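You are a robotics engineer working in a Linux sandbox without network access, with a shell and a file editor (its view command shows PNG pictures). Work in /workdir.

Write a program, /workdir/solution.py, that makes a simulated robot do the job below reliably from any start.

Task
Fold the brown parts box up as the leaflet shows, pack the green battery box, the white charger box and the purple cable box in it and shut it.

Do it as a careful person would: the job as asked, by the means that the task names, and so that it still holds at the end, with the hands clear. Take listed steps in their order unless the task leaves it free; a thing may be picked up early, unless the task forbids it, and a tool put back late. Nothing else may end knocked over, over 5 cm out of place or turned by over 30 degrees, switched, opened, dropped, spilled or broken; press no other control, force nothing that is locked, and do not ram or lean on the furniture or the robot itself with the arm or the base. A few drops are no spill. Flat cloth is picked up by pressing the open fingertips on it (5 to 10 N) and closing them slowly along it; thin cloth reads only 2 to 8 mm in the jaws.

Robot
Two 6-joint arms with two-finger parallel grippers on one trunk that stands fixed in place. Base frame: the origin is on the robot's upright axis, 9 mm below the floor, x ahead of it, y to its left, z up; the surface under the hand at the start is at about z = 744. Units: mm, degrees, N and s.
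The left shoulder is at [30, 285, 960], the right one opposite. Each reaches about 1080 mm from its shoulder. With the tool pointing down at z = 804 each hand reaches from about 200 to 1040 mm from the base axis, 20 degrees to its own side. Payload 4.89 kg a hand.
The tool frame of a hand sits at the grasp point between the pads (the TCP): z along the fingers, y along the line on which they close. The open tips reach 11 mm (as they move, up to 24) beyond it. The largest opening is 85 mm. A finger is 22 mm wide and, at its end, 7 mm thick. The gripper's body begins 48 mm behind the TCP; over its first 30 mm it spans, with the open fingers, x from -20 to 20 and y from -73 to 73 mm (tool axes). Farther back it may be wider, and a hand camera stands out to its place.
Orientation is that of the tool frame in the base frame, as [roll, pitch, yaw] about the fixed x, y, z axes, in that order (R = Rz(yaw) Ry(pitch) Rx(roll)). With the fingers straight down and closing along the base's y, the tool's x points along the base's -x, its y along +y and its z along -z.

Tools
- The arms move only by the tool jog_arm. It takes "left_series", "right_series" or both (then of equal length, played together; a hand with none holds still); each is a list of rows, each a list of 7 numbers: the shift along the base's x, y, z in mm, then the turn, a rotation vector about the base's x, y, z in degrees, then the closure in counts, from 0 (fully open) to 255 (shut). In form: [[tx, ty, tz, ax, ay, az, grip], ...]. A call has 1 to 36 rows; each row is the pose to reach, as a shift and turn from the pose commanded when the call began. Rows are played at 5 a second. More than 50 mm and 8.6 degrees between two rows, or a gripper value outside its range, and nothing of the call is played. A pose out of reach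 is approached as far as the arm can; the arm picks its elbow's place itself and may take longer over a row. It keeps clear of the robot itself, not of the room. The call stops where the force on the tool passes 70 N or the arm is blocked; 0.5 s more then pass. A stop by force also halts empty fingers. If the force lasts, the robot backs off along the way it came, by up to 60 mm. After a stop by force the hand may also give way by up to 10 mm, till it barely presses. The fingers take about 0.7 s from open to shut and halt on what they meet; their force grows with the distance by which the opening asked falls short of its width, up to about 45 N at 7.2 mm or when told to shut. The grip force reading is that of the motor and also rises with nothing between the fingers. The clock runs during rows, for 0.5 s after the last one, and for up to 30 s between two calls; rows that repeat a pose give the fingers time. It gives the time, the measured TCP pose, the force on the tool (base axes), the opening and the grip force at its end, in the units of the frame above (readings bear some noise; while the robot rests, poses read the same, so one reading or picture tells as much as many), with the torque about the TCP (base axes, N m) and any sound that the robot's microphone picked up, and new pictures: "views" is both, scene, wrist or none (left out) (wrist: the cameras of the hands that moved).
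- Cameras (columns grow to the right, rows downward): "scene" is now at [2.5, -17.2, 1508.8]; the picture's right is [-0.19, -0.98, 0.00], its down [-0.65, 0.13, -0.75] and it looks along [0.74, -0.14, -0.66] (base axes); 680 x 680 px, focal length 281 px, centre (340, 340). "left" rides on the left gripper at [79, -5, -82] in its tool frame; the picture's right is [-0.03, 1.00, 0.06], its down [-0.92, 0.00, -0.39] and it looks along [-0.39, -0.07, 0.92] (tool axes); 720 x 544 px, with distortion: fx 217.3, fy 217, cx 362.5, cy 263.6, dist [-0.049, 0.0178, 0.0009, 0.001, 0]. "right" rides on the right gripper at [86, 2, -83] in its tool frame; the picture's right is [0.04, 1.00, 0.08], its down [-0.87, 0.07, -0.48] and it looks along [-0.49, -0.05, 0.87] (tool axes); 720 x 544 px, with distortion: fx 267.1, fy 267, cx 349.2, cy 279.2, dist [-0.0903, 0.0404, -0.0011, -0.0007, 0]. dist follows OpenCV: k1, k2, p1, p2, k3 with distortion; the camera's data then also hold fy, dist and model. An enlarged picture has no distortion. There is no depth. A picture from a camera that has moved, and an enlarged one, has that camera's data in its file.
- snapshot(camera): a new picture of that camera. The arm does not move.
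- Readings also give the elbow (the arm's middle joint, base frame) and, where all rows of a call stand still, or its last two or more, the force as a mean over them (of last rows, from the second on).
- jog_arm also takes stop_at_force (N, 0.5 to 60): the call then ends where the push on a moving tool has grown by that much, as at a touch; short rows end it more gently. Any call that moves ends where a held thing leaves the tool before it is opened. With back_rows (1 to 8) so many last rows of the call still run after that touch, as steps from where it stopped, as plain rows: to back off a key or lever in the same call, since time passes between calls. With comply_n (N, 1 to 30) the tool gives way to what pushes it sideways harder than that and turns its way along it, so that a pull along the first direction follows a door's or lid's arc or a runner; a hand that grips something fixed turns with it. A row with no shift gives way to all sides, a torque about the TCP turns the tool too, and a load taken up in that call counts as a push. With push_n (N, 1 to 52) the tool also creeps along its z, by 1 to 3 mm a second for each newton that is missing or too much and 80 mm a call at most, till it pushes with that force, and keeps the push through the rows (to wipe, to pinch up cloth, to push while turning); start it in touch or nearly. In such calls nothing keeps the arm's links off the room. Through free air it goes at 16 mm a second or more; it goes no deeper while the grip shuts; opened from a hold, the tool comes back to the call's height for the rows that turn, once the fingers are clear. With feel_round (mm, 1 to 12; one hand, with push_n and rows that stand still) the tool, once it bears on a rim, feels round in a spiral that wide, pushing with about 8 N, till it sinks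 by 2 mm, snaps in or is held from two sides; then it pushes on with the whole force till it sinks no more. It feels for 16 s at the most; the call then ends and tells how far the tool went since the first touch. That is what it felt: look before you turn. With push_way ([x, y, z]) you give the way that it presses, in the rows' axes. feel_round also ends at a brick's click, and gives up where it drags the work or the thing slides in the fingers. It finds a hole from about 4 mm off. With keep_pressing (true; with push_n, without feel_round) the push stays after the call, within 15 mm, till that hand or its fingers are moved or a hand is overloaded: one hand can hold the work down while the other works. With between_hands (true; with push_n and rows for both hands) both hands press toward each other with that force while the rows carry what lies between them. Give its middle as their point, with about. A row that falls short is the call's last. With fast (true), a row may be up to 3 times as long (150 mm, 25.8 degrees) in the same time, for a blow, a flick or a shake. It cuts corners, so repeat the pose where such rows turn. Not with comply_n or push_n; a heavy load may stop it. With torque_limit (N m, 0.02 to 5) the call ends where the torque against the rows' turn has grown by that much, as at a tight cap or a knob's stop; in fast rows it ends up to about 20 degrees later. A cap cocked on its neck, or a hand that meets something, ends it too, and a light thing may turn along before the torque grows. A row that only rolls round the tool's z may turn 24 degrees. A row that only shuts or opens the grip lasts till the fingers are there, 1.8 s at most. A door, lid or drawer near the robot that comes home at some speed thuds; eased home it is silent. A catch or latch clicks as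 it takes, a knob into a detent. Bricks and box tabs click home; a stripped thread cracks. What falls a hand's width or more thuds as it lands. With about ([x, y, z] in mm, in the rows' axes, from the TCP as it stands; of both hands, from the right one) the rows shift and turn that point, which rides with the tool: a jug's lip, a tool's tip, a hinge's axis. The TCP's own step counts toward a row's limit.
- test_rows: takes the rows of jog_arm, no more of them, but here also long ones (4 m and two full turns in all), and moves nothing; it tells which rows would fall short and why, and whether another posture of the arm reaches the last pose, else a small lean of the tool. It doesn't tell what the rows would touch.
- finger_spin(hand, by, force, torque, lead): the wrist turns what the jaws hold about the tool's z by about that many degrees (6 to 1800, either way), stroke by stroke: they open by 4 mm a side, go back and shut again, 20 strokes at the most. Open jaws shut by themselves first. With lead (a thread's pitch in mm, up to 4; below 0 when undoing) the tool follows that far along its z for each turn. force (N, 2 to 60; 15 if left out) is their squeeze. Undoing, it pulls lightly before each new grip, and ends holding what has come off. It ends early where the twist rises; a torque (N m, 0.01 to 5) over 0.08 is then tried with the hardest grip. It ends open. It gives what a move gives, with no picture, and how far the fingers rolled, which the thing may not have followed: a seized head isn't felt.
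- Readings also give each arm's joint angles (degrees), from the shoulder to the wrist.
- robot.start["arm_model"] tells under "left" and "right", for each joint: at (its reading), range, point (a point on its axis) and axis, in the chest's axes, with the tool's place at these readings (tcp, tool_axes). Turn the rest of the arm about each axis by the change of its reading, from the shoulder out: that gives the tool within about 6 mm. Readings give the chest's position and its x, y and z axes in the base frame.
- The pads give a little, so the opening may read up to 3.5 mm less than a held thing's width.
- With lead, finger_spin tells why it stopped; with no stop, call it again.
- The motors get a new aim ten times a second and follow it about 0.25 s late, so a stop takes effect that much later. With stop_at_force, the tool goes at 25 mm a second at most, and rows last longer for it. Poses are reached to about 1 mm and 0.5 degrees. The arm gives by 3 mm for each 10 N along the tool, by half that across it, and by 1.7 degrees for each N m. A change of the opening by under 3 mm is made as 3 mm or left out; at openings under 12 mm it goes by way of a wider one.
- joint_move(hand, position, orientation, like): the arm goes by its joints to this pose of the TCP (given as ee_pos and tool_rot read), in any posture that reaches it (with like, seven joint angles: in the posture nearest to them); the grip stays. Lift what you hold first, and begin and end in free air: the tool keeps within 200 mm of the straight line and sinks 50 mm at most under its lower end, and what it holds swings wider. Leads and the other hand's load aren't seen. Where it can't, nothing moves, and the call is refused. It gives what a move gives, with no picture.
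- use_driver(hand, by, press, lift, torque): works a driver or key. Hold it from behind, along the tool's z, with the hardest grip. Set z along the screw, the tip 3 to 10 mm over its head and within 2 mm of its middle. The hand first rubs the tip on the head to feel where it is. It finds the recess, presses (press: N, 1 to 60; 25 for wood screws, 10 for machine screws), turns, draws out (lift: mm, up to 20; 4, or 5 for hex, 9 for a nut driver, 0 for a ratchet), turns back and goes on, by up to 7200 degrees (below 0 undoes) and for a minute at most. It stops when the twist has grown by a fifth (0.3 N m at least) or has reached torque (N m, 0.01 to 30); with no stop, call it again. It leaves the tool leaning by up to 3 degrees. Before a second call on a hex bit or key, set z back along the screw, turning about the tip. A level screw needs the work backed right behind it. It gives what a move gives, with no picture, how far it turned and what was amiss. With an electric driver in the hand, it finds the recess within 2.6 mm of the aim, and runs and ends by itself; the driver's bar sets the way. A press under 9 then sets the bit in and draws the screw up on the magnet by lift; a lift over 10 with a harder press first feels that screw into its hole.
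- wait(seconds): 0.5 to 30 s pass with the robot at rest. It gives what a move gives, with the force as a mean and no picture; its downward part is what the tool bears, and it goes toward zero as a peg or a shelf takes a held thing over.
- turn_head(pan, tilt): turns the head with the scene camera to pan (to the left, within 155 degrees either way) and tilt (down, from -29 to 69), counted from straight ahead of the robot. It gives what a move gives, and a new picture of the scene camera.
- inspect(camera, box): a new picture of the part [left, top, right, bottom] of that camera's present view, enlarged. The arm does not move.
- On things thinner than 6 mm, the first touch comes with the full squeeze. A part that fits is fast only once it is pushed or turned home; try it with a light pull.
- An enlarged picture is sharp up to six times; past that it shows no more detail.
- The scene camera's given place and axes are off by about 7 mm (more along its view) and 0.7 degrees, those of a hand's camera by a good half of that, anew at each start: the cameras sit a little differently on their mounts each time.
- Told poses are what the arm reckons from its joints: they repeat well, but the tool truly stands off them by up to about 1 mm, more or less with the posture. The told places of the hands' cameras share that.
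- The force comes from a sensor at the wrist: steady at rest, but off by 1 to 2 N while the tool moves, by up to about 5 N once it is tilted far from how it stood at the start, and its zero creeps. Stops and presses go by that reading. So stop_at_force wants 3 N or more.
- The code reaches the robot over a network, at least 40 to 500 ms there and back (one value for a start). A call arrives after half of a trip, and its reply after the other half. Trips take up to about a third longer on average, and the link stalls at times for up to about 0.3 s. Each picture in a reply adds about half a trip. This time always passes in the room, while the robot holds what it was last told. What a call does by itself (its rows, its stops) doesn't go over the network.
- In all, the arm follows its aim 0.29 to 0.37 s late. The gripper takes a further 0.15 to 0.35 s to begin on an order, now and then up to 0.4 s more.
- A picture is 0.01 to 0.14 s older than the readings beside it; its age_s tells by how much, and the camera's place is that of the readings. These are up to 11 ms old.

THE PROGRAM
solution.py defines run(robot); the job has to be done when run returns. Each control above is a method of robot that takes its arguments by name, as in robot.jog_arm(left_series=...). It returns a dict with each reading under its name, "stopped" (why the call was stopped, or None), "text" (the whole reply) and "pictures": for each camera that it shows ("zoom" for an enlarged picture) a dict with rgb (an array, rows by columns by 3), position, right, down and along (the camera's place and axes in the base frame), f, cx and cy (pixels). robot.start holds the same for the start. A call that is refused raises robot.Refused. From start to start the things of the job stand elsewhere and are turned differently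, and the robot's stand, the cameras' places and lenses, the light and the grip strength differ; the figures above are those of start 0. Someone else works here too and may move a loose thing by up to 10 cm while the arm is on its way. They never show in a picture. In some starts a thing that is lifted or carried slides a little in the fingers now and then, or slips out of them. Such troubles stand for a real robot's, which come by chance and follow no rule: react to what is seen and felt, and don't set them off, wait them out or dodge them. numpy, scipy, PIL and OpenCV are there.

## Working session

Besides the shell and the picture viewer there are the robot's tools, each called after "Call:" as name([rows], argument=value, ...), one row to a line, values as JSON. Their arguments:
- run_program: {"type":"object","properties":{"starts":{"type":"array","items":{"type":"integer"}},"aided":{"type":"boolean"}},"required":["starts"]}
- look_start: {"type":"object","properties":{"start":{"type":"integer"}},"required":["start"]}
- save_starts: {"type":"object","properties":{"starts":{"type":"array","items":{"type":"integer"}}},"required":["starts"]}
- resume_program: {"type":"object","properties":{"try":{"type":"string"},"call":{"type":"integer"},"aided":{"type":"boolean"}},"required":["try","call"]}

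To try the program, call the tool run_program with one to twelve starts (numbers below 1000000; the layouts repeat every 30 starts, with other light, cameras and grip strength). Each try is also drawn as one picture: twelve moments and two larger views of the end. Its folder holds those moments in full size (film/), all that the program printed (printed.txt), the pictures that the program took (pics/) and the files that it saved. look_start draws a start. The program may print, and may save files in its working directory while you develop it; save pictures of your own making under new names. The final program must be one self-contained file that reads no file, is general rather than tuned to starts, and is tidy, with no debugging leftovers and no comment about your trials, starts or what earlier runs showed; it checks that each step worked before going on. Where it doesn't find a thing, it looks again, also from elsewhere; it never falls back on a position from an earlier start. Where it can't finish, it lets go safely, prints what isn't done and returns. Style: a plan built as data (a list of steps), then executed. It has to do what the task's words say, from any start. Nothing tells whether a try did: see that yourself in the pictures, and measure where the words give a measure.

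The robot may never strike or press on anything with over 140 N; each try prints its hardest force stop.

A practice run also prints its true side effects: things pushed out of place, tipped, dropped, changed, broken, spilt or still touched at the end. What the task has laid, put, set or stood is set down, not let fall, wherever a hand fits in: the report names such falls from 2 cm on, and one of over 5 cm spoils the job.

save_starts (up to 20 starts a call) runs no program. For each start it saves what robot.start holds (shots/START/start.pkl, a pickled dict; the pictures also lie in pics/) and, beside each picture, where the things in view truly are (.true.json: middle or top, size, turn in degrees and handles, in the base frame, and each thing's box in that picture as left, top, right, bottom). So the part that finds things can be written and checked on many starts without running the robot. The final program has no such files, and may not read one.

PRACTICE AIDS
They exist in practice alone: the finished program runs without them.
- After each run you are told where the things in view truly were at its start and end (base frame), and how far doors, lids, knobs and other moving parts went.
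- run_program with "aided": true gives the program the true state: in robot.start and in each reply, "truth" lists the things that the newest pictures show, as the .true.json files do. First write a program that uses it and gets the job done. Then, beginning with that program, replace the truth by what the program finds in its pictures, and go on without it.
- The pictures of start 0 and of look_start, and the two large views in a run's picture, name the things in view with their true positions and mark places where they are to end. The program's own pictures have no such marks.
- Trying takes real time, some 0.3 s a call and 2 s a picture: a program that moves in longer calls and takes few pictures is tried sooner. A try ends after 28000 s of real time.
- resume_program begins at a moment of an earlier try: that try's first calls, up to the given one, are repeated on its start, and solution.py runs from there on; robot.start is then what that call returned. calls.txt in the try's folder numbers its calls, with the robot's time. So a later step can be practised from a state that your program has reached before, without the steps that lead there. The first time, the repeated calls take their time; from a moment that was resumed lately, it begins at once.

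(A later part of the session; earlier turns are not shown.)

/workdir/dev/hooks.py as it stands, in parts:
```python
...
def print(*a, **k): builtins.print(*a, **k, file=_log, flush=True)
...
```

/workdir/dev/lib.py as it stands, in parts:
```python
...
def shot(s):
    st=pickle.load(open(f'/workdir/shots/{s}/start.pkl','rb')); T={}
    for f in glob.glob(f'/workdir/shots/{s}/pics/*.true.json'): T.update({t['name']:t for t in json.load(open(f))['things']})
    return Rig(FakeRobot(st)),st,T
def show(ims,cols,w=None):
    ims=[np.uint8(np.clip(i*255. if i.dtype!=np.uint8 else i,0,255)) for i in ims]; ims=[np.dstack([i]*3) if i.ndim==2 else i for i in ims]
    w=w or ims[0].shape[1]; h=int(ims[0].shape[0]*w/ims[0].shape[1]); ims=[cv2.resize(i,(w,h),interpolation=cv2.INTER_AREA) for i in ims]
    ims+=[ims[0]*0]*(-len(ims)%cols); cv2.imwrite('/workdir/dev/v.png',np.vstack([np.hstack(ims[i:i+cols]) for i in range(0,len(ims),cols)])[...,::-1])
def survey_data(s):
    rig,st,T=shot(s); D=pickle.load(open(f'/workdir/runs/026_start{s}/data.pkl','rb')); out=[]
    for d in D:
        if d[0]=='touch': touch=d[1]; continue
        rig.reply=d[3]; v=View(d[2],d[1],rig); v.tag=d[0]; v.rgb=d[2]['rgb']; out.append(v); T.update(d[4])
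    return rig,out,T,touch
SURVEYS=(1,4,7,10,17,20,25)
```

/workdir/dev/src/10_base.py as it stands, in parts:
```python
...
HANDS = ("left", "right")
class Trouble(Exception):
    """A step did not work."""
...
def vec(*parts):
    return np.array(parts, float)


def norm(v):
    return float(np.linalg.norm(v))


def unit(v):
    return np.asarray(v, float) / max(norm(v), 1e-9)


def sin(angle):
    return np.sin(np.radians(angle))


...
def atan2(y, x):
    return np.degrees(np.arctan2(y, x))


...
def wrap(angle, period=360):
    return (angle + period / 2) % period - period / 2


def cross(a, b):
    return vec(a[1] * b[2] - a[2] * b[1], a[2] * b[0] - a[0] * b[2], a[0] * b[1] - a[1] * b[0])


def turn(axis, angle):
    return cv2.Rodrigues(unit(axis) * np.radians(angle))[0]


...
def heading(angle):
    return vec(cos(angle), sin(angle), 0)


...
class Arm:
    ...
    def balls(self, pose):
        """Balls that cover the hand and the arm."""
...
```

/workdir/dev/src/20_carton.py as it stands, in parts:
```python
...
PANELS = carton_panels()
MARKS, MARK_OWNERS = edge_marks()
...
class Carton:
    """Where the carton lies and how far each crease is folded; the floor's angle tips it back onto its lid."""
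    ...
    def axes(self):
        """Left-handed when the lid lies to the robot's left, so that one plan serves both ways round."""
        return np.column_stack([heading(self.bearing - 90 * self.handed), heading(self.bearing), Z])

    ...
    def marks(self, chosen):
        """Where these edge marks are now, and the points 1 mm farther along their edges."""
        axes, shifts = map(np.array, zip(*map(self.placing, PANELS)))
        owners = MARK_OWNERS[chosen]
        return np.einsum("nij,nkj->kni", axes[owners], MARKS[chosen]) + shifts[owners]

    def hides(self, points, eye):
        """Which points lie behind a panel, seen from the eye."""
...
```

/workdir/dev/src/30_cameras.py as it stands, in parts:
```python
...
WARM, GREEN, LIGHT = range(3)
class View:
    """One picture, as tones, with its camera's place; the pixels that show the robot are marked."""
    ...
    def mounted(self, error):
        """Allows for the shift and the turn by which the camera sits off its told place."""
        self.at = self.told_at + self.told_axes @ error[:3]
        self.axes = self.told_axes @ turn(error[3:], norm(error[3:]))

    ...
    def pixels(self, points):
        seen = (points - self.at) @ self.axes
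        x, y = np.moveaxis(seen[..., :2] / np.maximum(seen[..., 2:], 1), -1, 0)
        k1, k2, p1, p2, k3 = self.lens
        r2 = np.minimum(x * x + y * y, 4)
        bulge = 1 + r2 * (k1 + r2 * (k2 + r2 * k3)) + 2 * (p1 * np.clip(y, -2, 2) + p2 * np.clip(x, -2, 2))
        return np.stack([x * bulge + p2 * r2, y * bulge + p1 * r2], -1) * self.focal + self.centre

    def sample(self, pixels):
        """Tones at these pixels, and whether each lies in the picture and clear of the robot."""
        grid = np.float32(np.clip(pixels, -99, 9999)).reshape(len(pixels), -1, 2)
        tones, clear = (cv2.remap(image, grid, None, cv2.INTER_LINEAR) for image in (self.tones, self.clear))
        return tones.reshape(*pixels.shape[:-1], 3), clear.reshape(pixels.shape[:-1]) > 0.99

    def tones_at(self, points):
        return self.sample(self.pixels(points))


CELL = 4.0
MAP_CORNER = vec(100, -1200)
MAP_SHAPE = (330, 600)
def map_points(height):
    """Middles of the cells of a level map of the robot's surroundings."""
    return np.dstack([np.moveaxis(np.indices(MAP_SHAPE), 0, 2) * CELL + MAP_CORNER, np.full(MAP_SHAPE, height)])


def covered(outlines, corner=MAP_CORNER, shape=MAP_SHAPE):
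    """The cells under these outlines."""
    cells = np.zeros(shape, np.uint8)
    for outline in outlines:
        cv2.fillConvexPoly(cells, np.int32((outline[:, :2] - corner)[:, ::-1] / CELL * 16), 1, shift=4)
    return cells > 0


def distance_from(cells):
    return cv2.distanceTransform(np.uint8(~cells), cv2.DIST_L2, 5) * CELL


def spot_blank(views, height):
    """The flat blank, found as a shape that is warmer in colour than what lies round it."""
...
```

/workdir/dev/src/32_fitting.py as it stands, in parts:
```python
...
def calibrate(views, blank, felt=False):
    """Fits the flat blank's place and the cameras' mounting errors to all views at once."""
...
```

```bash
cd /workdir && cat >> dev/lib.py <<'E'
import os
def calibrated(s):
    rig,V,T,touch=survey_data(s); f=f'/tmp/cal{s}.pkl'
    if not os.path.exists(f):
        c,_=spot_blank(V[:3],740); c.origin[2]=touch-2; c,m=calibrate([v for v in V if v.tag in('look','zoom')],c,True); pickle.dump((c.origin,c.bearing,m),open(f,'wb'))
    o,b,m=pickle.load(open(f,'rb'))
    for v in V: v.mounted(m[v.camera])
    return rig,V,T,Carton(o,b,1 if sin(b)<0 else -1)
def overlay(v,c,rgb=None):
    im=np.uint8(255*((v.rgb if rgb is None else rgb)/255)**.75); p=c.marks(np.arange(len(MARKS)))[0]
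    for q in v.pixels(p[~c.hides(p,v.at)]): cv2.circle(im,tuple(np.int32(np.clip(q,-99,9999)*8)),10,(255,0,0),-1,cv2.LINE_AA,3)
    return im
E
cat > /tmp/t.py <<'E'
exec(open('/workdir/dev/lib.py').read())
k=2.8; g=np.dstack([*np.meshgrid(np.arange(-165,165,1/k),np.arange(-200,340,1/k),indexing='ij')]); acc=0;n=0
for s in SURVEYS:
    rig,V,T,c=calibrated(s); P=np.dstack([g,np.full(g.shape[:2],.75)])@c.axes.T+c.origin
    for v in V:
        if v.tag=='zoom': px=np.float32(v.pixels(P)); w=cv2.remap(v.clear,px,None,1)[...,None]; acc=acc+w*cv2.remap(v.rgb,px,None,1); n=n+w
im=np.uint8(255*(acc/n.clip(1e-3)/255)**.7)
for m in MARKS[:,0]: cv2.circle(im,(int((m[1]+200)*k*8),int((m[0]+165)*k*8)),10,(255,0,0),-1,cv2.LINE_AA,3)
show([im],1)
E
python3 /tmp/t.py
```

```text
(no output)
```

View /workdir/dev/v.png

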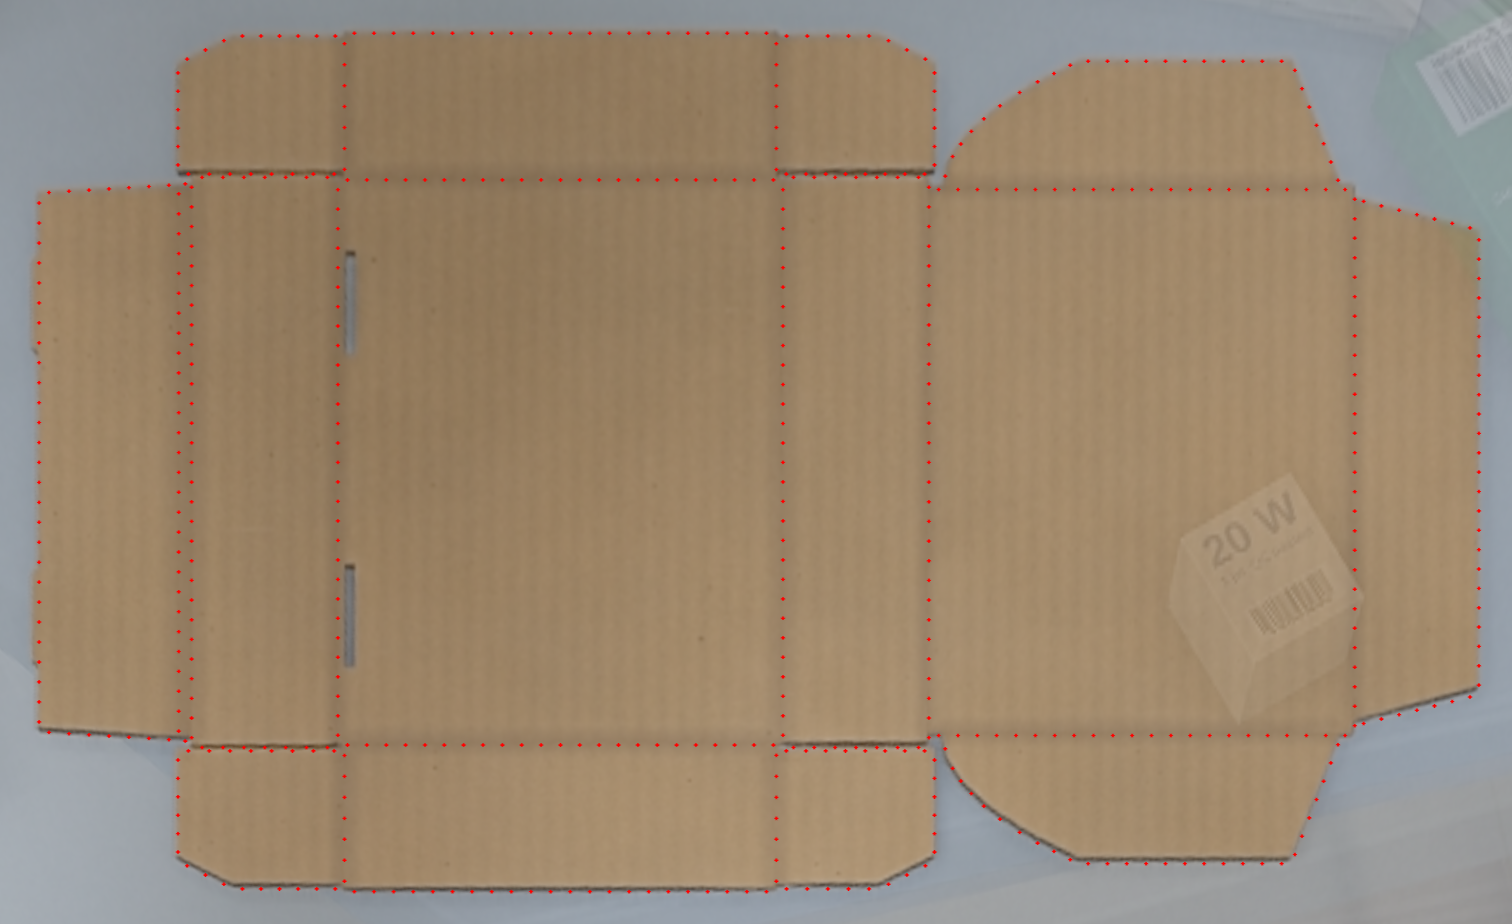

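```bash
cd /workdir && cat > /tmp/t.py <<'E'
exec(open('/workdir/dev/lib.py').read())
ims=[]
for s in SURVEYS:
    rig,V,T,c=calibrated(s); P=map_points(c.origin[2]); ins=covered(map(c.outline,PANELS)); ring=~ins&(distance_from(ins)<200)
    o=[]
    for v in V:
        t,cl=v.tones_at(P); q=t[ring&cl]
        if len(q)<100: continue
        ref=np.median(q[q[:,0]<np.percentile(q[:,0],50)],0); v.ref=ref; t=t-ref
        if v.tag in('zoom','white charger box'):
            r=[np.median(t[ins&cl],0)] 
            for n in('white charger box','green battery box','purple cable box'):
                b=T[n]; g=np.random.uniform(-.4,.4,(200,1,3))*b['size']*(1,1,0)+(0,0,b['size'][2]/2); tt,k=v.tones_at(g@turn(Z,b['yaw']).T+b['centre']); r.append(np.median(tt[k]-ref,0) if k.any() else vec(0,0,0))
            o.append(' '.join(','.join(str(int(x*100)) for x in y) for y in r))
        if s in(4,10) and (v.tag=='look' or v is V[0]):
            im=np.dstack([.5+t[...,0]*.8,.5+t[...,1]*1.6,.5-t[...,0]*.8])*cl[...,None]; ims.append(im[::-1,::-1][:,90:-40])
    print(s,' | '.join(o))
show(ims,5,320)
E
python3 /tmp/t.py
```

```text
1 83,10,-28 0,0,0 29,2,35 -2,-34,-36 | 72,5,-30 29,1,16 0,0,0 -1,-22,-33
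4 72,1,-16 24,0,38 0,0,0 0,0,0 | 66,6,-23 20,1,30 10,34,2 -3,-27,-37
7 75,6,-11 26,0,34 -10,62,-38 -7,-35,-12 | 79,12,-21 26,2,36 -22,59,-37 0,0,0
10 61,0,-23 19,-4,24 0,0,0 0,0,0 | 65,3,-28 19,-2,23 0,0,0 0,0,0
17 73,9,-35 0,0,0 -18,60,-42 0,0,0 | 76,9,-40 25,1,8 0,0,0 -9,-39,-43
20 69,4,-33 27,0,16 19,0,-2 0,0,0 | 82,10,-42 30,1,13 0,0,0 26,-2,-7
25 84,7,-20 29,1,33 0,62,-35 0,0,0 | 78,8,-22 26,2,32 5,39,-12 1,-25,1
```

View /workdir/dev/v.png

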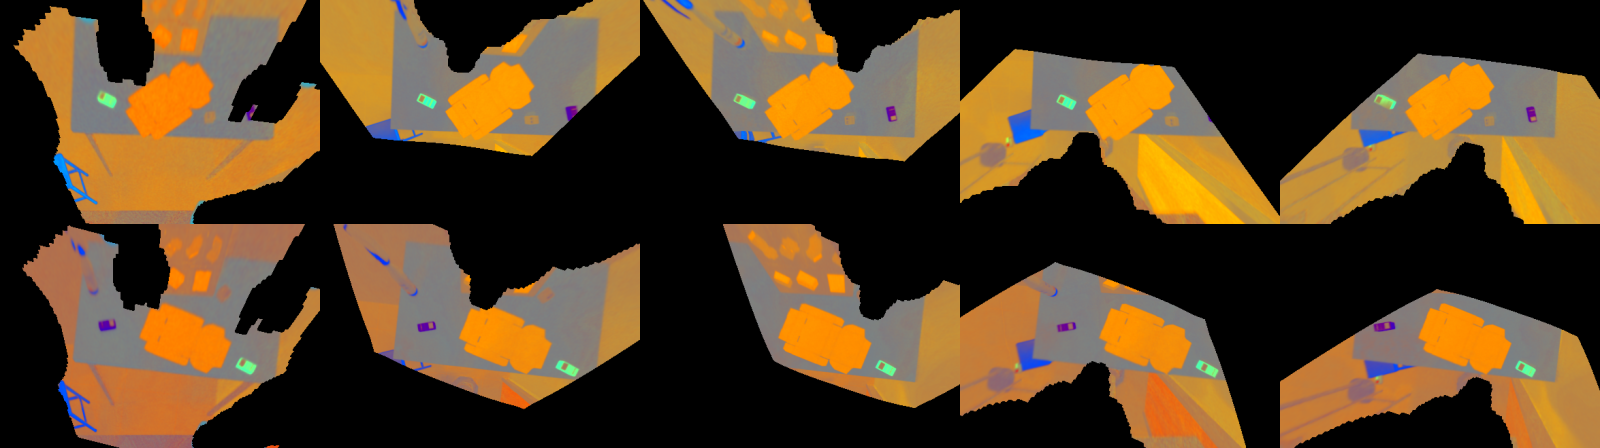

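```bash
cd /workdir && cat > dev/src/34_room.py <<'E'


# ---------------------------------------------------------------- the room

LEVELS = np.arange(30.0, 271, 30)
WALL_GAP = 30.0


def opened(cells, size):
    return cv2.morphologyEx(np.uint8(cells), cv2.MORPH_OPEN, np.ones((size, size), np.uint8)) > 0


def unlike(tones, tone=(0, 0)):
    return np.hypot(tones[..., WARM] - tone[WARM], tones[..., GREEN] - tone[GREEN])


class Room:
    """The bench, what stands on it and the walls round it, from views of the flat blank's surroundings."""

    def __init__(self, views, blank):
        self.top = blank.origin[2]
        points = map_points(self.top)
        card = covered(map(blank.outline, PANELS))
        self.bare = ~card & (distance_from(card) < 200)
        maps = [self.balanced(view).tones_at(points) for view in views]
        self.card = np.median(np.concatenate([tones[clear & card] for tones, clear in maps]), axis=0)
        bare = [clear & opened(self.is_bench(cv2.blur(tones, (3, 3))), 3) for tones, clear in maps]
        seen = sum(clear for _, clear in maps)
        self.bare = sum(bare) > 0.7 * seen
        parts = ndimage.label(self.bare | (distance_from(card) < 16))[0]
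        self.bare &= parts == parts[card][0]
        self.find_edges(points, card)
        self.find_walls(points, maps)
        self.find_heights(points, views, [b | clear & card & self.is_card(tones) for b, (tones, clear) in zip(bare, maps)])

    def balanced(self, view):
        """The view with its tones counted from the bench's, which undoes its colour cast."""
        tones, clear = view.tones_at(map_points(self.top)[::2, ::2])
        tones = tones[clear & self.bare[::2, ::2]]
        if len(tones) < 20:
            view.clear[:] = 0
        else:
            cool = np.median(tones[tones[:, WARM] <= np.percentile(tones[:, WARM], 40)], axis=0)
            view.tones -= np.median(tones[unlike(tones, cool) <= max(0.15, unlike(tones, cool).min())], axis=0)
        return view

    def is_bench(self, tones):
        return unlike(tones) < 0.16 * self.card[WARM]

    def is_card(self, tones):
        return unlike(tones, self.card) < 0.33 * self.card[WARM]

    def find_edges(self, points, card):
        columns = np.flatnonzero(self.bare.any(0))
        rows = self.bare.argmax(0)[columns]
        rim = points[rows, columns][distance_from(card)[rows, columns] > 20]
        depths = rim @ np.column_stack([heading(a) for a in np.arange(-55, 55, 0.5)])
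        votes = (np.abs(depths[:, None] - depths) < 5).sum(1)
        point, angle = np.unravel_index(votes.argmax(), votes.shape)
        rim = rim[np.abs(depths[:, angle] - depths[point, angle]) < 6]
        if len(rim) < 60:
            raise Trouble("the bench's front edge is not in sight")
        self.inward = unit(vec(1, -np.polyfit(rim[:, 1], rim[:, 0], 1)[0], 0))
        self.leftward = cross(Z, self.inward)
        self.edge = rim.mean(0) - self.inward * 6
        depth, along = self.local(points[self.bare])
        self.depth, self.ends = np.percentile(depth, 99.9), np.percentile(along, (0.2, 99.8)) + (-8, 8)

    def local(self, points):
        """How far points lie behind the bench's front edge, and how far to the left along it."""
        return (points - self.edge) @ self.inward, (points - self.edge) @ self.leftward

    def inside(self, points):
        depth, along = self.local(points)
        return np.min([depth, self.depth - depth, along - self.ends[0], self.ends[1] - along], axis=0)

    def find_walls(self, points, maps):
        """An end of the bench counts as walled unless the floor shows beyond it."""
        depth, along = self.local(points)
        before = (depth < -30) & (depth > -150) & (np.abs(along - self.ends.mean()) < 400)
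        shares = []
        for beyond in (self.ends[0] - along, along - self.ends[1]):
            strip = (np.abs(beyond - 110) < 90) & (np.abs(depth - 100) < 100)
            like = [unlike(tones[clear & strip], np.median(tones[clear & before], axis=0)) < 0.07
                    for tones, clear in maps if (clear & before).sum() > 500]
            shares.append(np.mean(np.concatenate([*like, [False]])))
        self.shares = shares
        self.walled = [share < max(0.3, 2 * min(shares)) for share in shares]

    def find_heights(self, points, views, level_maps):
        """Whatever hides the bench is taken to stand as high as no view sees through it."""
        blocked = opened(~np.any(level_maps, axis=0) & (self.inside(points) > 10), 6)
        self.heights = np.zeros(MAP_SHAPE)
        for level in LEVELS:
            self.heights[blocked] = level
            for view, flat in zip(views, level_maps):
                spread = (view.at[2] - self.top) / max(view.at[2] - self.top - level, 10)
                row, column = (view.at[:2] - MAP_CORNER) / CELL * (1 - spread)
                blocked &= cv2.warpAffine(np.uint8(flat), np.array([[spread, 0, column], [0, spread, row]]),
                                          MAP_SHAPE[::-1], flags=cv2.WARP_INVERSE_MAP) == 0
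            blocked = opened(blocked, 4)
E
cat > /tmp/t.py <<'E'
exec(open('/workdir/dev/lib.py').read())
ims=[]
for s in SURVEYS:
    rig,V,T,c=calibrated(s); t=time.time(); r=Room([v for v in V if v.tag in('start','look')],c)
    print(s,'edge@y0',round(r.edge@r.inward/r.inward[0]),round(atan2(*r.inward[1::-1]),1),'len',np.diff(r.ends),round(r.depth),np.round(r.shares,2).tolist(),round(time.time()-t,1))
    im=np.dstack([r.heights/270,r.bare*.4+(r.heights>0)*.3,(r.inside(map_points(r.top))>0)*.5]); ims.append(im[::-1,::-1][:260,130:-60])
show(ims,4,400)
for s in range(30):
    rig,st,T=shot(s); V=[View(p,k,rig) for k,p in st['pictures'].items()]; b=T['brown parts box']; r=Room(V,Carton(b['centre'],b['yaw']+90,1)); print(s,np.round(r.shares,2).tolist(),int(np.diff(r.ends)[0]),end='; ')
E
python3 /tmp/t.py
```

```text
1 edge@y0 644 2.8 len [1199.6] 691 [0.0, 0.37] 0.3
4 edge@y0 637 -2.3 len [1201.2] 697 [1.0, 0.9] 0.3
7 edge@y0 616 3.7 len [1205.] 698 [0.85, 0.91] 0.2
10 edge@y0 575 -6.6 len [1200.8] 699 [0.98, 0.86] 0.3
17 edge@y0 599 -0.7 len [1208.9] 700 [1.0, 0.84] 0.2
20 edge@y0 585 0.2 len [1206.2] 701 [0.98, 0.73] 0.2
25 edge@y0 604 -4.7 len [1204.9] 698 [0.27, 0.46] 0.4
0 [0.4, 1.0] 1199; 1 [0.0, 0.33] 1191; 2 [0.0, 0.62] 1207; 3 [1.0, 1.0] 1212; 4 [1.0, 1.0] 1204; 5 [0.64, 0.9] 1175; 6 [0.97, 0.69] 1211; 7 [1.0, 0.93] 1210; 8 [0.56, 1.0] 1185; 9 [1.0, 0.81] 1204; 10 [0.99, 0.85] 1210; 11 [0.24, 0.61] 1220; 12 [1.0, 0.74] 1202; 13 [0.13, 0.6] 1169; 14 [0.0, 0.18] 1214; 15 [0.98, 0.96] 1199; 16 [0.78, 0.57] 1182; 17 [1.0, 1.0] 1196; 18 [0.0, 0.65] 1199; 19 [0.83, 0.86] 1190; 20 [0.96, 0.68] 1204; 21 [0.91, 0.64] 1187; 22 [1.0, 1.0] 1192; 23 [0.01, 0.79] 1202; 24 [0.0, 0.54] 1206; 25 [0.01, 0.6] 1207; 26 [0.02, 0.79] 1185; 27 [1.0, 1.0] 1194; 28 [0.24, 0.97] 1198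; 29 [0.58, 0.84] 1207; 
```

View /workdir/dev/v.png

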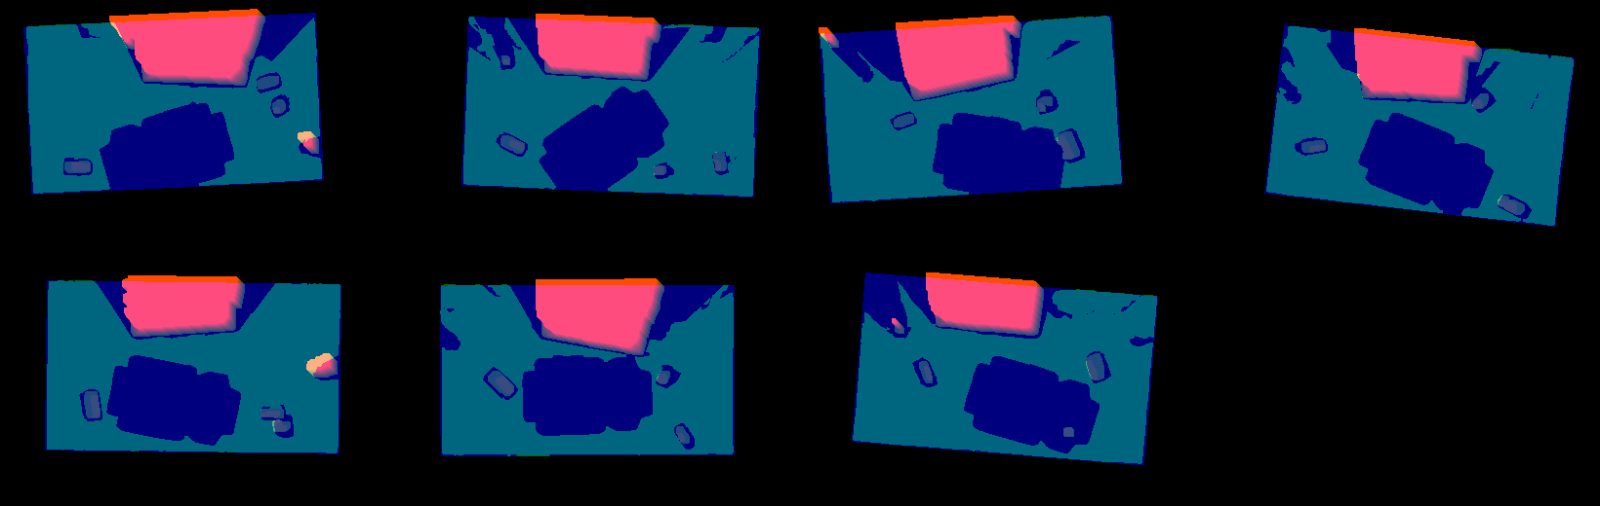

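```bash
cd /workdir && cat > dev/src/34_room.py <<'E'


# ---------------------------------------------------------------- the room

LEVELS = np.arange(30.0, 271, 30)
WALL_GAP = 30.0


def opened(cells, size):
    return cv2.morphologyEx(np.uint8(cells), cv2.MORPH_OPEN, np.ones((size, size), np.uint8)) > 0


def closed(cells, size):
    return ~opened(~cells, size)


def unlike(tones, tone=(0, 0)):
    return np.hypot(tones[..., WARM] - tone[WARM], tones[..., GREEN] - tone[GREEN])


class Room:
    """The bench, what stands on it and the walls round it, from views of the flat blank's surroundings."""

    def __init__(self, views, blank, robot_balls):
        self.top = blank.origin[2]
        points = map_points(self.top)
        card = covered(map(blank.outline, PANELS))
        self.bare = ~card & (distance_from(card) < 200)
        maps = [self.balanced(view).tones_at(points) for view in views]
        self.card = np.median(np.concatenate([tones[clear & card] for tones, clear in maps]), axis=0)
        self.bare = sum(clear & self.is_bench(tones) for tones, clear in maps) > 0.7 * sum(clear for _, clear in maps)
        parts = ndimage.label(opened(self.bare, 3) | (distance_from(card) < 16))[0]
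        self.bare &= parts == parts[card][0]
        self.find_edges(points, card)
        self.bare |= card & (self.inside(points) > 0)
        self.find_heights(points, views, [clear & self.is_level(tones, card) for tones, clear in maps])
        along, radii = self.local(robot_balls[:, :3])[1], robot_balls[:, 3]
        self.walls = [(side, end + side * WALL_GAP) for side, end in zip((-1, 1), self.ends)
                      if (side * (along - end) + radii).max() < 2.5 * WALL_GAP]

    def balanced(self, view):
        """The view with its tones counted from the bench's, which undoes its colour cast."""
        tones, clear = view.tones_at(map_points(self.top)[::2, ::2])
        tones = tones[clear & self.bare[::2, ::2]]
        if len(tones) < 20:
            view.clear[:] = 0
        else:
            off = unlike(tones, np.median(tones[tones[:, WARM] <= np.percentile(tones[:, WARM], 25)], axis=0))
            view.tones -= np.median(tones[off <= off.min() + 0.15], axis=0)
        return view

    def is_bench(self, tones):
        return unlike(tones) < 0.16 * self.card[WARM]

    def is_card(self, tones):
        return (tones[..., WARM] > 0.72 * self.card[WARM]) & (np.abs(tones[..., GREEN] - self.card[GREEN]) < 0.2)

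    def is_level(self, tones, card):
        """Cells of a map that show nothing but the plain bench or the blank."""
        rough = cv2.morphologyEx(tones[..., LIGHT], cv2.MORPH_GRADIENT, np.ones((3, 3))) > 0.16
        plain = np.where(card, self.is_card(tones), self.is_bench(tones) & ~rough)
        plain |= np.maximum(distance_from(card), distance_from(~card)) < 12
        return opened(cv2.medianBlur(np.uint8(plain), 3), 9)

    def find_edges(self, points, card):
        columns = np.flatnonzero(self.bare.any(0))
        rows = self.bare.argmax(0)[columns]
        rim = points[rows, columns][distance_from(card)[rows, columns] > 20]
        if len(rim) < 80:
            raise Trouble("the bench's front edge is not in sight")
        depths = rim @ np.column_stack([heading(a) for a in np.arange(-55, 55, 0.5)])
        votes = (np.abs(depths[:, None] - depths) < 5).sum(1)
        point, angle = np.unravel_index(votes.argmax(), votes.shape)
        rim = rim[np.abs(depths[:, angle] - depths[point, angle]) < 6]
        self.inward = unit(vec(1, -np.polyfit(rim[:, 1], rim[:, 0], 1)[0], 0))
        self.leftward = cross(Z, self.inward)
        self.edge = rim.mean(0) - self.inward * CELL
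        depth, along = self.local(points[self.bare])
        self.depth, self.ends = np.percentile(depth, 99.9), np.percentile(along, (0.2, 99.8)) + (-6, 6)

    def find_heights(self, points, views, level_maps):
        """Whatever hides the bench is taken to stand as high as no view sees through it."""
        blocked = opened(~np.any(level_maps, axis=0) & (self.inside(points) > 10), 7)
        self.heights = np.zeros(MAP_SHAPE)
        for level in LEVELS:
            self.heights[blocked] = level
            for view, flat in zip(views, level_maps):
                spread = (view.at[2] - self.top) / max(view.at[2] - self.top - level, 10)
                row, column = (view.at[:2] - MAP_CORNER) / CELL * (1 - spread)
                blocked &= cv2.warpAffine(np.uint8(flat), np.array([[spread, 0, column], [0, spread, row]]),
                                          MAP_SHAPE[::-1], flags=cv2.WARP_INVERSE_MAP) == 0
            blocked = opened(blocked, 3)
        self.from_tall = distance_from(self.heights > 60) - 10

    def local(self, points):
        """How far points lie behind the bench's front edge, and how far to the left along it."""
        return (points - self.edge) @ self.inward, (points - self.edge) @ self.leftward

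    def point(self, depth, along):
        return self.edge + self.inward * depth + self.leftward * along

    def inside(self, points):
        depth, along = self.local(points)
        return np.min([depth, self.depth - depth, along - self.ends[0], self.ends[1] - along], axis=0)

    def free(self, points):
        """Level distance from the tall things on the bench."""
        cells = np.clip(np.round((points[..., :2] - MAP_CORNER) / CELL), 0, vec(*MAP_SHAPE) - 1).astype(int)
        return self.from_tall[cells[..., 0], cells[..., 1]]

    def clearance(self, balls):
        """How near the balls come to the tall things and to the walls."""
        points = balls[:, :3]
        depth, along = self.local(points)
        gaps = [np.maximum(self.free(points), points[:, 2] - self.top - LEVELS[-1]), self.depth + WALL_GAP - depth,
                *(side * (wall - along) for side, wall in self.walls)]
        return (np.min(gaps, axis=0) - balls[:, 3]).min()
E
cat > dev/src/36_goods.py <<'E'


# ---------------------------------------------------------------- the goods

USUAL_SIZES = {"green battery box": (105, 50, 17), "purple cable box": (88, 38, 18), "white charger box": (52, 46, 24)}
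Item = namedtuple("Item", "at bearing size")


def item_corners(item, margin=0.0):
    """Four corners of the foot, in turn, then four of the top."""
    signs = np.array([(x, y, z) for z in (0, 2) for x, y in ((1, 1), (1, -1), (-1, -1), (-1, 1))])
    return item.at + (signs * (item.size / 2 + (margin, margin, 0))) @ turn(Z, item.bearing).T


def item_gap(item, points):
    """Distances of points from a box."""
    beyond = np.abs((points - item.at) @ turn(Z, item.bearing) - Z * item.size[2] / 2) - item.size / 2
    return np.linalg.norm(np.maximum(beyond, 0), axis=-1) + np.minimum(beyond.max(-1), 0)


def has_colour(name, tones, room):
    warmth = tones[..., WARM] / room.card[WARM]
    if name.startswith("green"):
        return (tones[..., GREEN] > 0.26) & (warmth < 0.5)
    if name.startswith("purple"):
        return (tones[..., GREEN] < -0.16) & (np.abs(warmth) < 0.5)
    return (np.abs(warmth - 0.39) < 0.23) & (np.abs(tones[..., GREEN]) < 0.12) & (tones[..., LIGHT] > -0.35)


def spot_item(name, views, room, others):
    """Likely places of a box, as patches of its colour and about its size; the best comes first."""
    size = vec(*USUAL_SIZES[name])
    points = map_points(room.top + size[2] - 3)
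    maps = [view.tones_at(points) for view in views]
    seen = sum(clear for _, clear in maps)
    votes = sum(clear & closed(opened(has_colour(name, tones, room), 2), 5) for tones, clear in maps)
    share = np.float32(votes / np.maximum(seen, 1)) * ~covered(item_corners(other, 3)[:4] for other in others)
    share *= room.inside(points) > -8
    score = (cv2.blur(share, (9, 9)) - cv2.blur(share, (27, 27))) * (room.inside(points) > 8) * (room.from_tall > 15)
    places = []
    while len(places) < 3 and score.max() > 0.25:
        best = points[np.unravel_index(score.argmax(), MAP_SHAPE)]
        places.append(Item(vec(*best[:2], room.top), 0.0, size))
        score[np.linalg.norm(points - best, axis=-1) < 70] = 0
    return places


def measure_item(name, view, room, others, guess):
    """The box whose outline fits the patch of colour at the guessed place, or None."""
    middle = view.pixels(guess.at + Z * guess.size[2])
    per_mm = view.focal[0] / max((guess.at - view.at) @ view.axes[:, 2], 50)
    patch = np.uint8(has_colour(name, view.tones, room))
    for other in others:
        cv2.fillConvexPoly(patch, cv2.convexHull(np.int32(view.pixels(item_corners(other)).clip(-9e3, 9e3))), 0)
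    odd = lambda mm: 2 * int(mm * per_mm / 2) + 1
    parts, count = ndimage.label(closed(opened(patch > 0, odd(3)), odd(7)) & (view.clear > 0.5))
    near = np.hypot(*(np.indices(parts.shape) - middle[::-1, None, None])) < 22 * per_mm
    tally = np.bincount(parts[near], minlength=count + 2)[1:]
    if tally.max() < 150 * per_mm ** 2:
        return None
    hull = cv2.convexHull(np.argwhere(parts == tally.argmax() + 1)[:, ::-1].astype(np.int32))[:, 0].astype(float)
    outward = hull - hull.mean(0)
    if not view.sample(hull + 3 * outward / np.hypot(*outward.T).clip(1)[:, None])[1].all():
        return None
    ways = np.array([heading(a)[:2] for a in range(0, 360, 6)]).T
    rays = view.rays(hull)
    top = view.at + rays * ((guess.at[2] + guess.size[2] - view.at[2]) / rays[:, 2:])
    centre, sides, angle = cv2.minAreaRect(np.float32(top[:, :2]))
    box = lambda v: Item(vec(v[0], v[1], guess.at[2]), v[2], vec(v[3], v[4], guess.size[2]))
    misses = lambda v: ((view.pixels(item_corners(box(v))) @ ways).max(0) - (hull @ ways).max(0) - 1) / per_mm
    fit = optimize.least_squares(misses, [*centre, angle + 90 * (sides[1] > sides[0]), max(sides), min(sides)],
                                 loss="soft_l1")
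    item = box(fit.x)
    fits = np.abs(item.size / USUAL_SIZES[name] - 1).max() < 0.22 and np.std(fit.fun) < 1 + 1 / per_mm
    return item if fits else None


def find_item(name, views, room, others, near=None):
    """A box, measured in the sharpest view that shows all of it, or None."""
    for guess in spot_item(name, views, room, others):
        if near is None or norm(guess.at - near) < 170:
            for view in sorted(views, key=lambda v: norm(v.at - guess.at) ** 2 / v.focal[0] / (v.at[2] - room.top)):
                item = measure_item(name, view, room, others, guess)
                if item:
                    return item
    return None
E
cat >> dev/lib.py <<'E'
def start_balls(rig): return np.vstack([rig.arms[h].balls(rig.aim[h]) for h in HANDS])
def item_err(it,b):
    if it is None: return 'NONE'
    k=int(b['size'][1]>b['size'][0]); return ','.join(f'{x:.0f}' for x in [*(it.at-b['centre'])[:2],wrap(it.bearing-b['yaw']-90*k,180),*(it.size[:2]-sorted(b['size'][:2])[::-1])])
E
cat > /tmp/t.py <<'E'
exec(open('/workdir/dev/lib.py').read())
ims=[]
for s in SURVEYS:
    rig,V,T,c=calibrated(s); t=time.time(); S=[v for v in V if v.tag in('start','look','zoom')]; r=Room(S,c,start_balls(rig)); I={}
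    for n in USUAL_SIZES:
        it=find_item(n,S,r,list(I.values()))
        if it: I[n]=it
    C={n:find_item(n,[r.balanced(v) for v in V if v.tag==n],r,[o for k,o in I.items() if k!=n]) for n in USUAL_SIZES}
    print(s,[w[0] for w in r.walls],[item_err(I.get(n),T[n]) for n in USUAL_SIZES],[item_err(C[n],T[n]) for n in USUAL_SIZES],round(time.time()-t,1))
    im=np.dstack([r.heights/270,r.bare*.4+(r.heights>0)*.3,(r.inside(map_points(r.top))>0)*.5]); ims.append(im[::-1,::-1][:260,130:-60])
show(ims,4,330)
E
python3 /tmp/t.py
```

```text
1 [-1, 1] ['1,1,0,-0,1', '-7,1,-3,-1,-4', 'NONE'] ['2,-1,0,2,1', '-4,-1,-1,0,-3', '-2,-3,-1,-1,3'] 0.9
4 [-1, 1] ['-0,-0,1,-2,0', '1,-2,-1,1,-3', '2,-0,-90,-5,7'] ['0,-0,1,-1,0', '1,-1,-1,0,-2', '1,-1,-1,2,1'] 0.7
7 [-1, 1] ['1,-2,-0,2,1', '0,0,2,-1,0', 'NONE'] ['1,-1,-0,2,1', '-0,-1,-1,-0,-1', 'NONE'] 0.8
10 [-1, 1] ['1,-0,0,-0,-2', '-3,0,2,-2,-2', 'NONE'] ['1,-0,0,-0,-1', '-3,0,1,-1,-0', '4,1,0,1,3'] 1.0
17 [-1, 1] ['0,1,-0,-2,0', '-2,-3,-0,0,1', 'NONE'] ['-0,0,-0,-0,-0', '-0,-1,-0,1,1', 'NONE'] 0.9
20 [-1, 1] ['1,-1,0,-1,-1', '-1,-1,-1,-1,1', '2,0,0,-2,1'] ['-2,0,0,-1,-1', '-1,-1,-0,1,0', '1,-0,0,1,1'] 0.8
25 [-1, 1] ['1,-0,0,-0,-1', '1,2,-1,1,0', '2,-1,-0,-1,-0'] ['0,-1,0,1,-0', '0,1,1,1,1', '-1,0,-0,2,2'] 0.6
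```

View /workdir/dev/v.png

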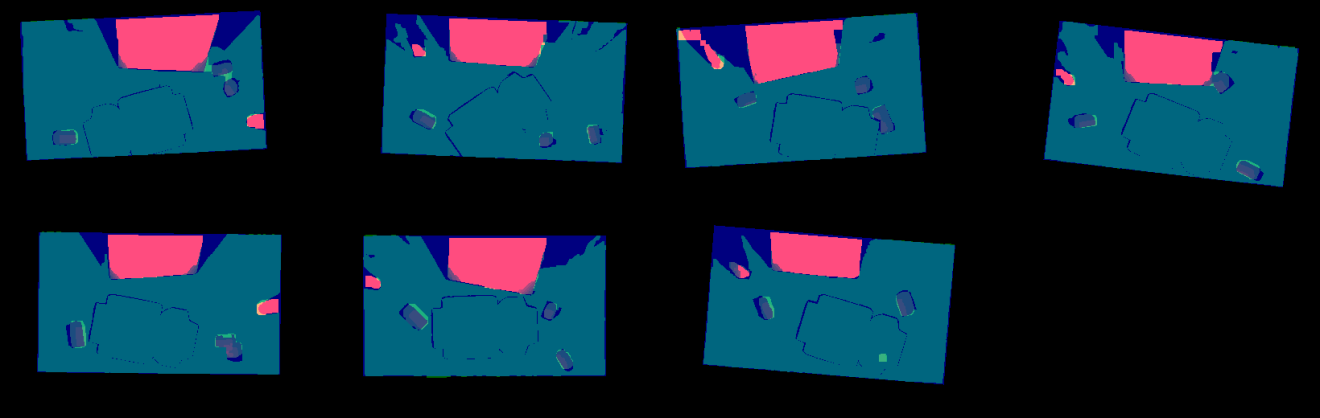

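```bash
cd /workdir && cat > /tmp/t2.py <<'E'
exec(open('/workdir/dev/lib.py').read())
A=[[],[],[],[]]
for s in SURVEYS:
    rig,V,T,c=calibrated(s); S=[v for v in V if v.tag in('start','look','zoom')]; r=Room(S,c,start_balls(rig)); n='white charger box'; p=vec(*T[n]['centre'])
    cl=[r.balanced(v) for v in V if v.tag==n][0]
    ok=[v for v in S if v.tones_at(p[None,None])[1].all()]; b=min(ok,key=lambda v:norm(v.at-p)**2/v.focal[0]/(v.at[2]-r.top))
    for k,v in enumerate((cl,b)):
        q=v.pixels(p); h=70*v.focal[0]/((p-v.at)@v.axes[:,2]); g=np.float32(np.dstack(np.meshgrid(*[np.linspace(-h,h,170)]*2))+q)
        A[2*k].append(cv2.remap(v.rgb,g,None,1)); t=v.tones
        A[2*k+1].append(cv2.remap(np.float32(np.dstack([has_colour(n,t,r),np.clip(t[...,0]/r.card[0]*2,0,1),1-v.clear])),g,None,0))
show(sum(A,[]),7)
E
python3 /tmp/t2.py
```

```text
(no output)
```

View /workdir/dev/v.png

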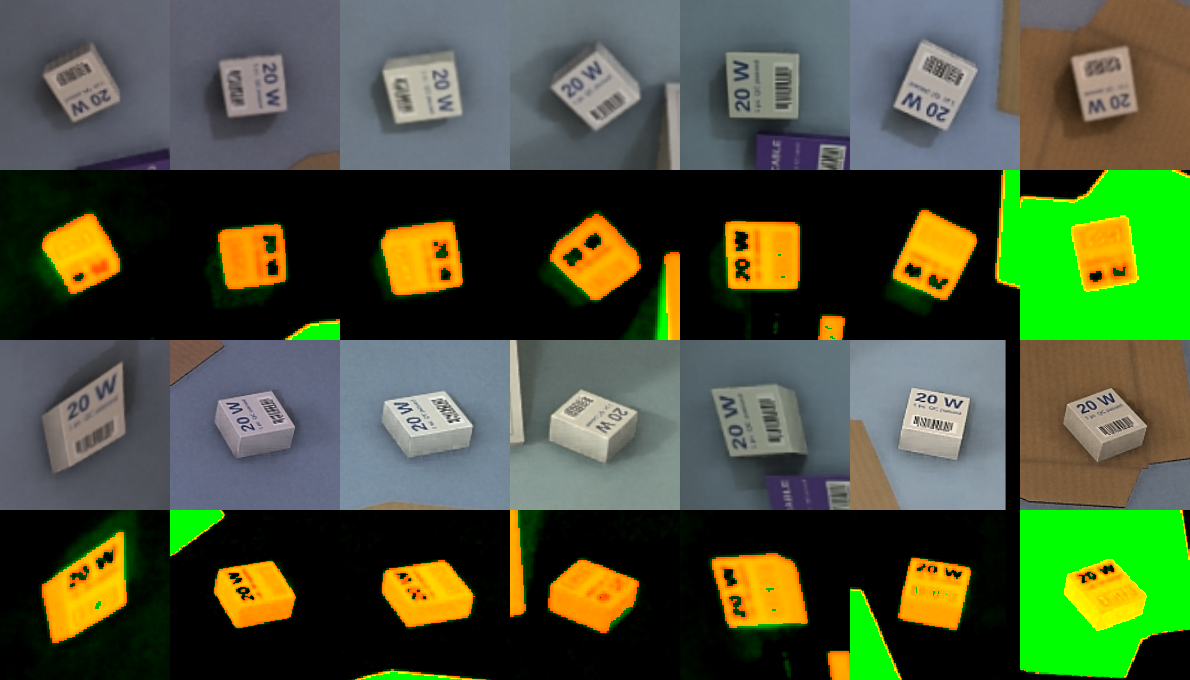

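```bash
cd /workdir && python3 - <<'E'
s=open('dev/src/36_goods.py').read()
s=s.replace("closed(opened(has_colour(name, tones, room), 2), 5)","opened(closed(has_colour(name, tones, room), 5), 3)")
s=s.replace("ndimage.label(closed(opened(patch > 0, odd(3)), odd(7)) & (view.clear > 0.5))","ndimage.label(opened(without_holes(patch, (25 * per_mm) ** 2), odd(7)) & (view.clear > 0.5))")
s=s.replace("patch = np.uint8(has_colour(name, view.tones, room))","patch = np.uint8(closed(has_colour(name, view.tones, room), 3))")
s=s.replace('''    odd = lambda mm: 2 * int(mm * per_mm / 2) + 1
''','').replace("odd(7)","2 * int(3 * per_mm + 0.5) + 1")
s=s.replace('''def spot_item(''','''def without_holes(patch, area):
    gaps = ndimage.label(patch == 0)[0]
    return (patch > 0) | (np.bincount(gaps.ravel())[gaps] < area)


def spot_item(''')
a=s.index("    rays = view.rays(hull)"); b=s.index("    box = lambda v")
s=s[:a]+s[b:]
a=s.index("    fit = optimize"); b=s.index("    fits = np.abs")
s=s[:a]+'''    fit = min((optimize.least_squares(misses, [*guess.at[:2], angle, *guess.size[:2]], loss="soft_l1", max_nfev=30)
               for angle in range(0, 180, 30)), key=lambda f: f.cost)
    x, y, angle, *sides = fit.x
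    item = box((x, y, angle + 90 * (sides[1] > sides[0]), max(sides), min(sides)))
'''+s[b:]
s=s.replace("(hull @ ways).max(0) - 1)","(hull @ ways).max(0) - 0.5)")
open('dev/src/36_goods.py','w').write(s)
E
python3 /tmp/t.py; cat > /tmp/t3.py <<'E'
exec(open('/workdir/dev/lib.py').read())
# spot check on all 30 start triples
for s in range(30):
    rig,st,T=shot(s); V=[View(p,k,rig) for k,p in st['pictures'].items()]; b=T['brown parts box']; r=Room(V,Carton(b['centre'],b['yaw']+90,1),start_balls(rig)); I=[]; o=[]
    for n in USUAL_SIZES:
        P=spot_item(n,V,r,I); it=find_item(n,V,r,I); I+=[it] if it else []
        o.append(('?' if n not in T else '-' if not P else str(int(norm((P[0].at-T[n]['centre'])[:2]))))+('' if it else 'x'))
    print(s,len(r.walls),','.join(o),end=' | ')
E
python3 /tmp/t3.py
```

```text
1 [-1, 1] ['-1,4,-0,-1,-1', '-7,2,-4,-6,-5', '-1,3,-0,-1,-2'] ['2,-1,0,1,0', 'NONE', '-2,-3,-2,-3,1'] 1.1
4 [-1, 1] ['-2,-3,6,-10,-8', 'NONE', '2,-0,-1,0,-1'] ['NONE', 'NONE', '1,-1,-1,1,0'] 1.2
7 [-1, 1] ['1,-2,-0,-0,-0', '1,-0,2,-3,-2', 'NONE'] ['NONE', 'NONE', '3,-2,-0,1,-1'] 1.1
10 [-1, 1] ['-1,-0,2,-2,-6', '-1,3,2,-9,-3', 'NONE'] ['1,-1,0,-1,-2', 'NONE', '4,1,-0,-1,0'] 1.2
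17 [-1, 1] ['1,0,-1,-2,-2', 'NONE', 'NONE'] ['NONE', 'NONE', 'NONE'] 1.3
20 [-1, 1] ['1,-0,0,-3,-3', '1,-2,-1,-4,-4', '2,0,2,-3,-1'] ['NONE', 'NONE', '0,-1,1,-0,-1'] 1.2
25 [-1, 1] ['1,-0,1,-1,-2', '1,1,-0,-1,-3', '2,-1,-1,-2,-2'] ['NONE', 'NONE', '-1,-0,-2,-0,1'] 1.1
0 2 33,6,1001x | 1 2 25x,33x,369x | 2 2 30x,35x,12 | 3 2 28x,20,911x | 4 2 30,-x,583 | 5 2 18x,19,779x | 6 1 36x,46,217x | 7 2 29x,23x,685x | 8 2 35,52x,455 | 9 2 28,29,304x | 10 2 24,29,578x | 11 2 21,17,348x | 12 1 -x,56,917x | 13 2 13,25x,766 | 14 2 47x,45,385x | 15 2 26,12x,1194x | 16 2 23x,32,701x | 17 2 40,28x,607x | 18 2 29,16x,866 | 19 2 45,14,805 | 20 2 34,12x,957x | 21 2 22,22,661x | 22 2 18,13x,474x | 23 2 30x,-x,317x | 24 2 55x,32,801x | 25 2 32,17,2 | 26 2 24,-x,387x | 27 2 33,32x,400x | 28 2 38,53x,1089x | 29 2 53,9,466 | 
```

```bash
cd /workdir && python3 - <<'E'
s=open('dev/src/36_goods.py').read()
a=s.index("def without_holes"); b=s.index("def spot_item")
s=s[:a]+'''def solid(patch, per_mm):
    """A patch of colour without its print and without specks and thin lines."""
    gaps = ndimage.label(~patch)[0]
    patch = patch | (np.bincount(gaps.ravel())[gaps] < (40 * per_mm) ** 2)
    return closed(opened(patch, max(3, 2 * int(1.5 * per_mm) + 1)), 2 * int(4 * per_mm) + 1)


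'''+s[b:]
s=s.replace("opened(closed(has_colour(name, tones, room), 5), 3)","solid(has_colour(name, tones, room), 1 / CELL)")
s=s.replace("opened(without_holes(patch, (25 * per_mm) ** 2), 2 * int(3 * per_mm + 0.5) + 1)","solid(patch > 0, per_mm)")
s=s.replace("np.uint8(closed(has_colour(name, view.tones, room), 3))","np.uint8(has_colour(name, view.tones, room))")
s=s.replace("    share *= room.inside(points) > -8\n","")
s=s.replace("(cv2.blur(share, (9, 9)) - cv2.blur(share, (27, 27)))","(cv2.GaussianBlur(share, (0, 0), size[0] / 16) - cv2.blur(share, (31, 31)))\n    score *=").replace("score *= * (","score *= (")
s=s.replace("len(places) < 3 and score.max() > 0.25","len(places) < 6 and score.max() > 0.12")
s=s.replace("return (tones[..., GREEN] > 0.26) & (warmth < 0.5)","return (tones[..., GREEN] > 0.2) & (warmth < 0.5)").replace("tones[..., GREEN] < -0.16","tones[..., GREEN] < -0.12")
open('dev/src/36_goods.py','w').write(s)
E
python3 /tmp/t.py; sed -i "s/o.append(.*/o.append('x' if not it else '?' if n not in T else str(int(norm((it.at-T[n]['centre'])[:2]))))/" /tmp/t3.py; python3 /tmp/t3.py
```

```text
1 [-1, 1] ['1,1,1,-1,1', '-6,1,-5,-2,-5', '-0,3,-0,-1,-2'] ['2,-1,1,2,1', '-3,-1,-1,-0,-3', '-2,-3,-0,-2,1'] 0.9
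4 [-1, 1] ['0,-0,1,-3,1', '1,-2,-3,-0,-4', '2,-0,0,0,-0'] ['0,-0,1,-1,-1', '1,-1,-0,0,-2', '1,-1,-1,1,0'] 0.8
7 [-1, 1] ['1,-2,0,1,1', '1,0,2,-2,0', '-0,-1,-0,-1,-2'] ['1,-1,-0,2,1', '-0,-1,0,0,-1', '3,-1,0,2,-1'] 0.8
10 [-1, 1] ['1,-0,0,-1,-1', '-3,-0,2,-3,-1', '2,1,0,-0,1'] ['1,-0,-0,-1,-1', '-3,0,1,-1,-0', '4,1,0,-1,2'] 1.1
17 [-1, 1] ['1,0,-0,-0,-2', '-1,-3,0,-2,1', '-1,-3,1,-0,0'] ['-0,0,0,-1,0', '-0,-1,-0,1,1', 'NONE'] 1.0
20 [-1, 1] ['1,-0,0,-2,-2', '-1,-1,-1,-1,-1', '2,0,0,-3,-0'] ['-2,-0,0,-2,-1', '-1,-0,-0,1,-0', '1,-0,0,0,0'] 1.0
25 [-1, 1] ['1,-0,1,-1,-1', '1,2,-1,1,-0', '2,-1,-0,-2,-1'] ['0,-1,-0,-0,-1', '0,1,0,0,1', '-1,0,-0,1,1'] 0.9
0 2 2,4,4 | 1 2 x,x,12 | 2 2 x,x,5 | 3 2 8,10,10 | 4 2 x,x,5 | 5 2 19,10,0 | 6 1 4,18,1 | 7 2 x,x,24 | 8 2 3,15,7 | 9 2 2,8,9 | 10 2 4,9,7 | 11 2 15,4,1 | 12 1 x,14,12 | 13 2 4,x,4 | 14 2 x,1,9 | 15 2 5,x,x | 16 2 5,7,6 | 17 2 1,x,x | 18 2 4,8,1 | 19 2 7,5,8 | 20 2 3,x,3 | 21 2 9,4,7 | 22 2 3,12,19 | 23 2 4,x,4 | 24 2 x,7,6 | 25 2 10,8,4 | 26 2 19,5,x | 27 2 3,3,6 | 28 2 3,x,15 | 29 2 6,5,5 | 
```

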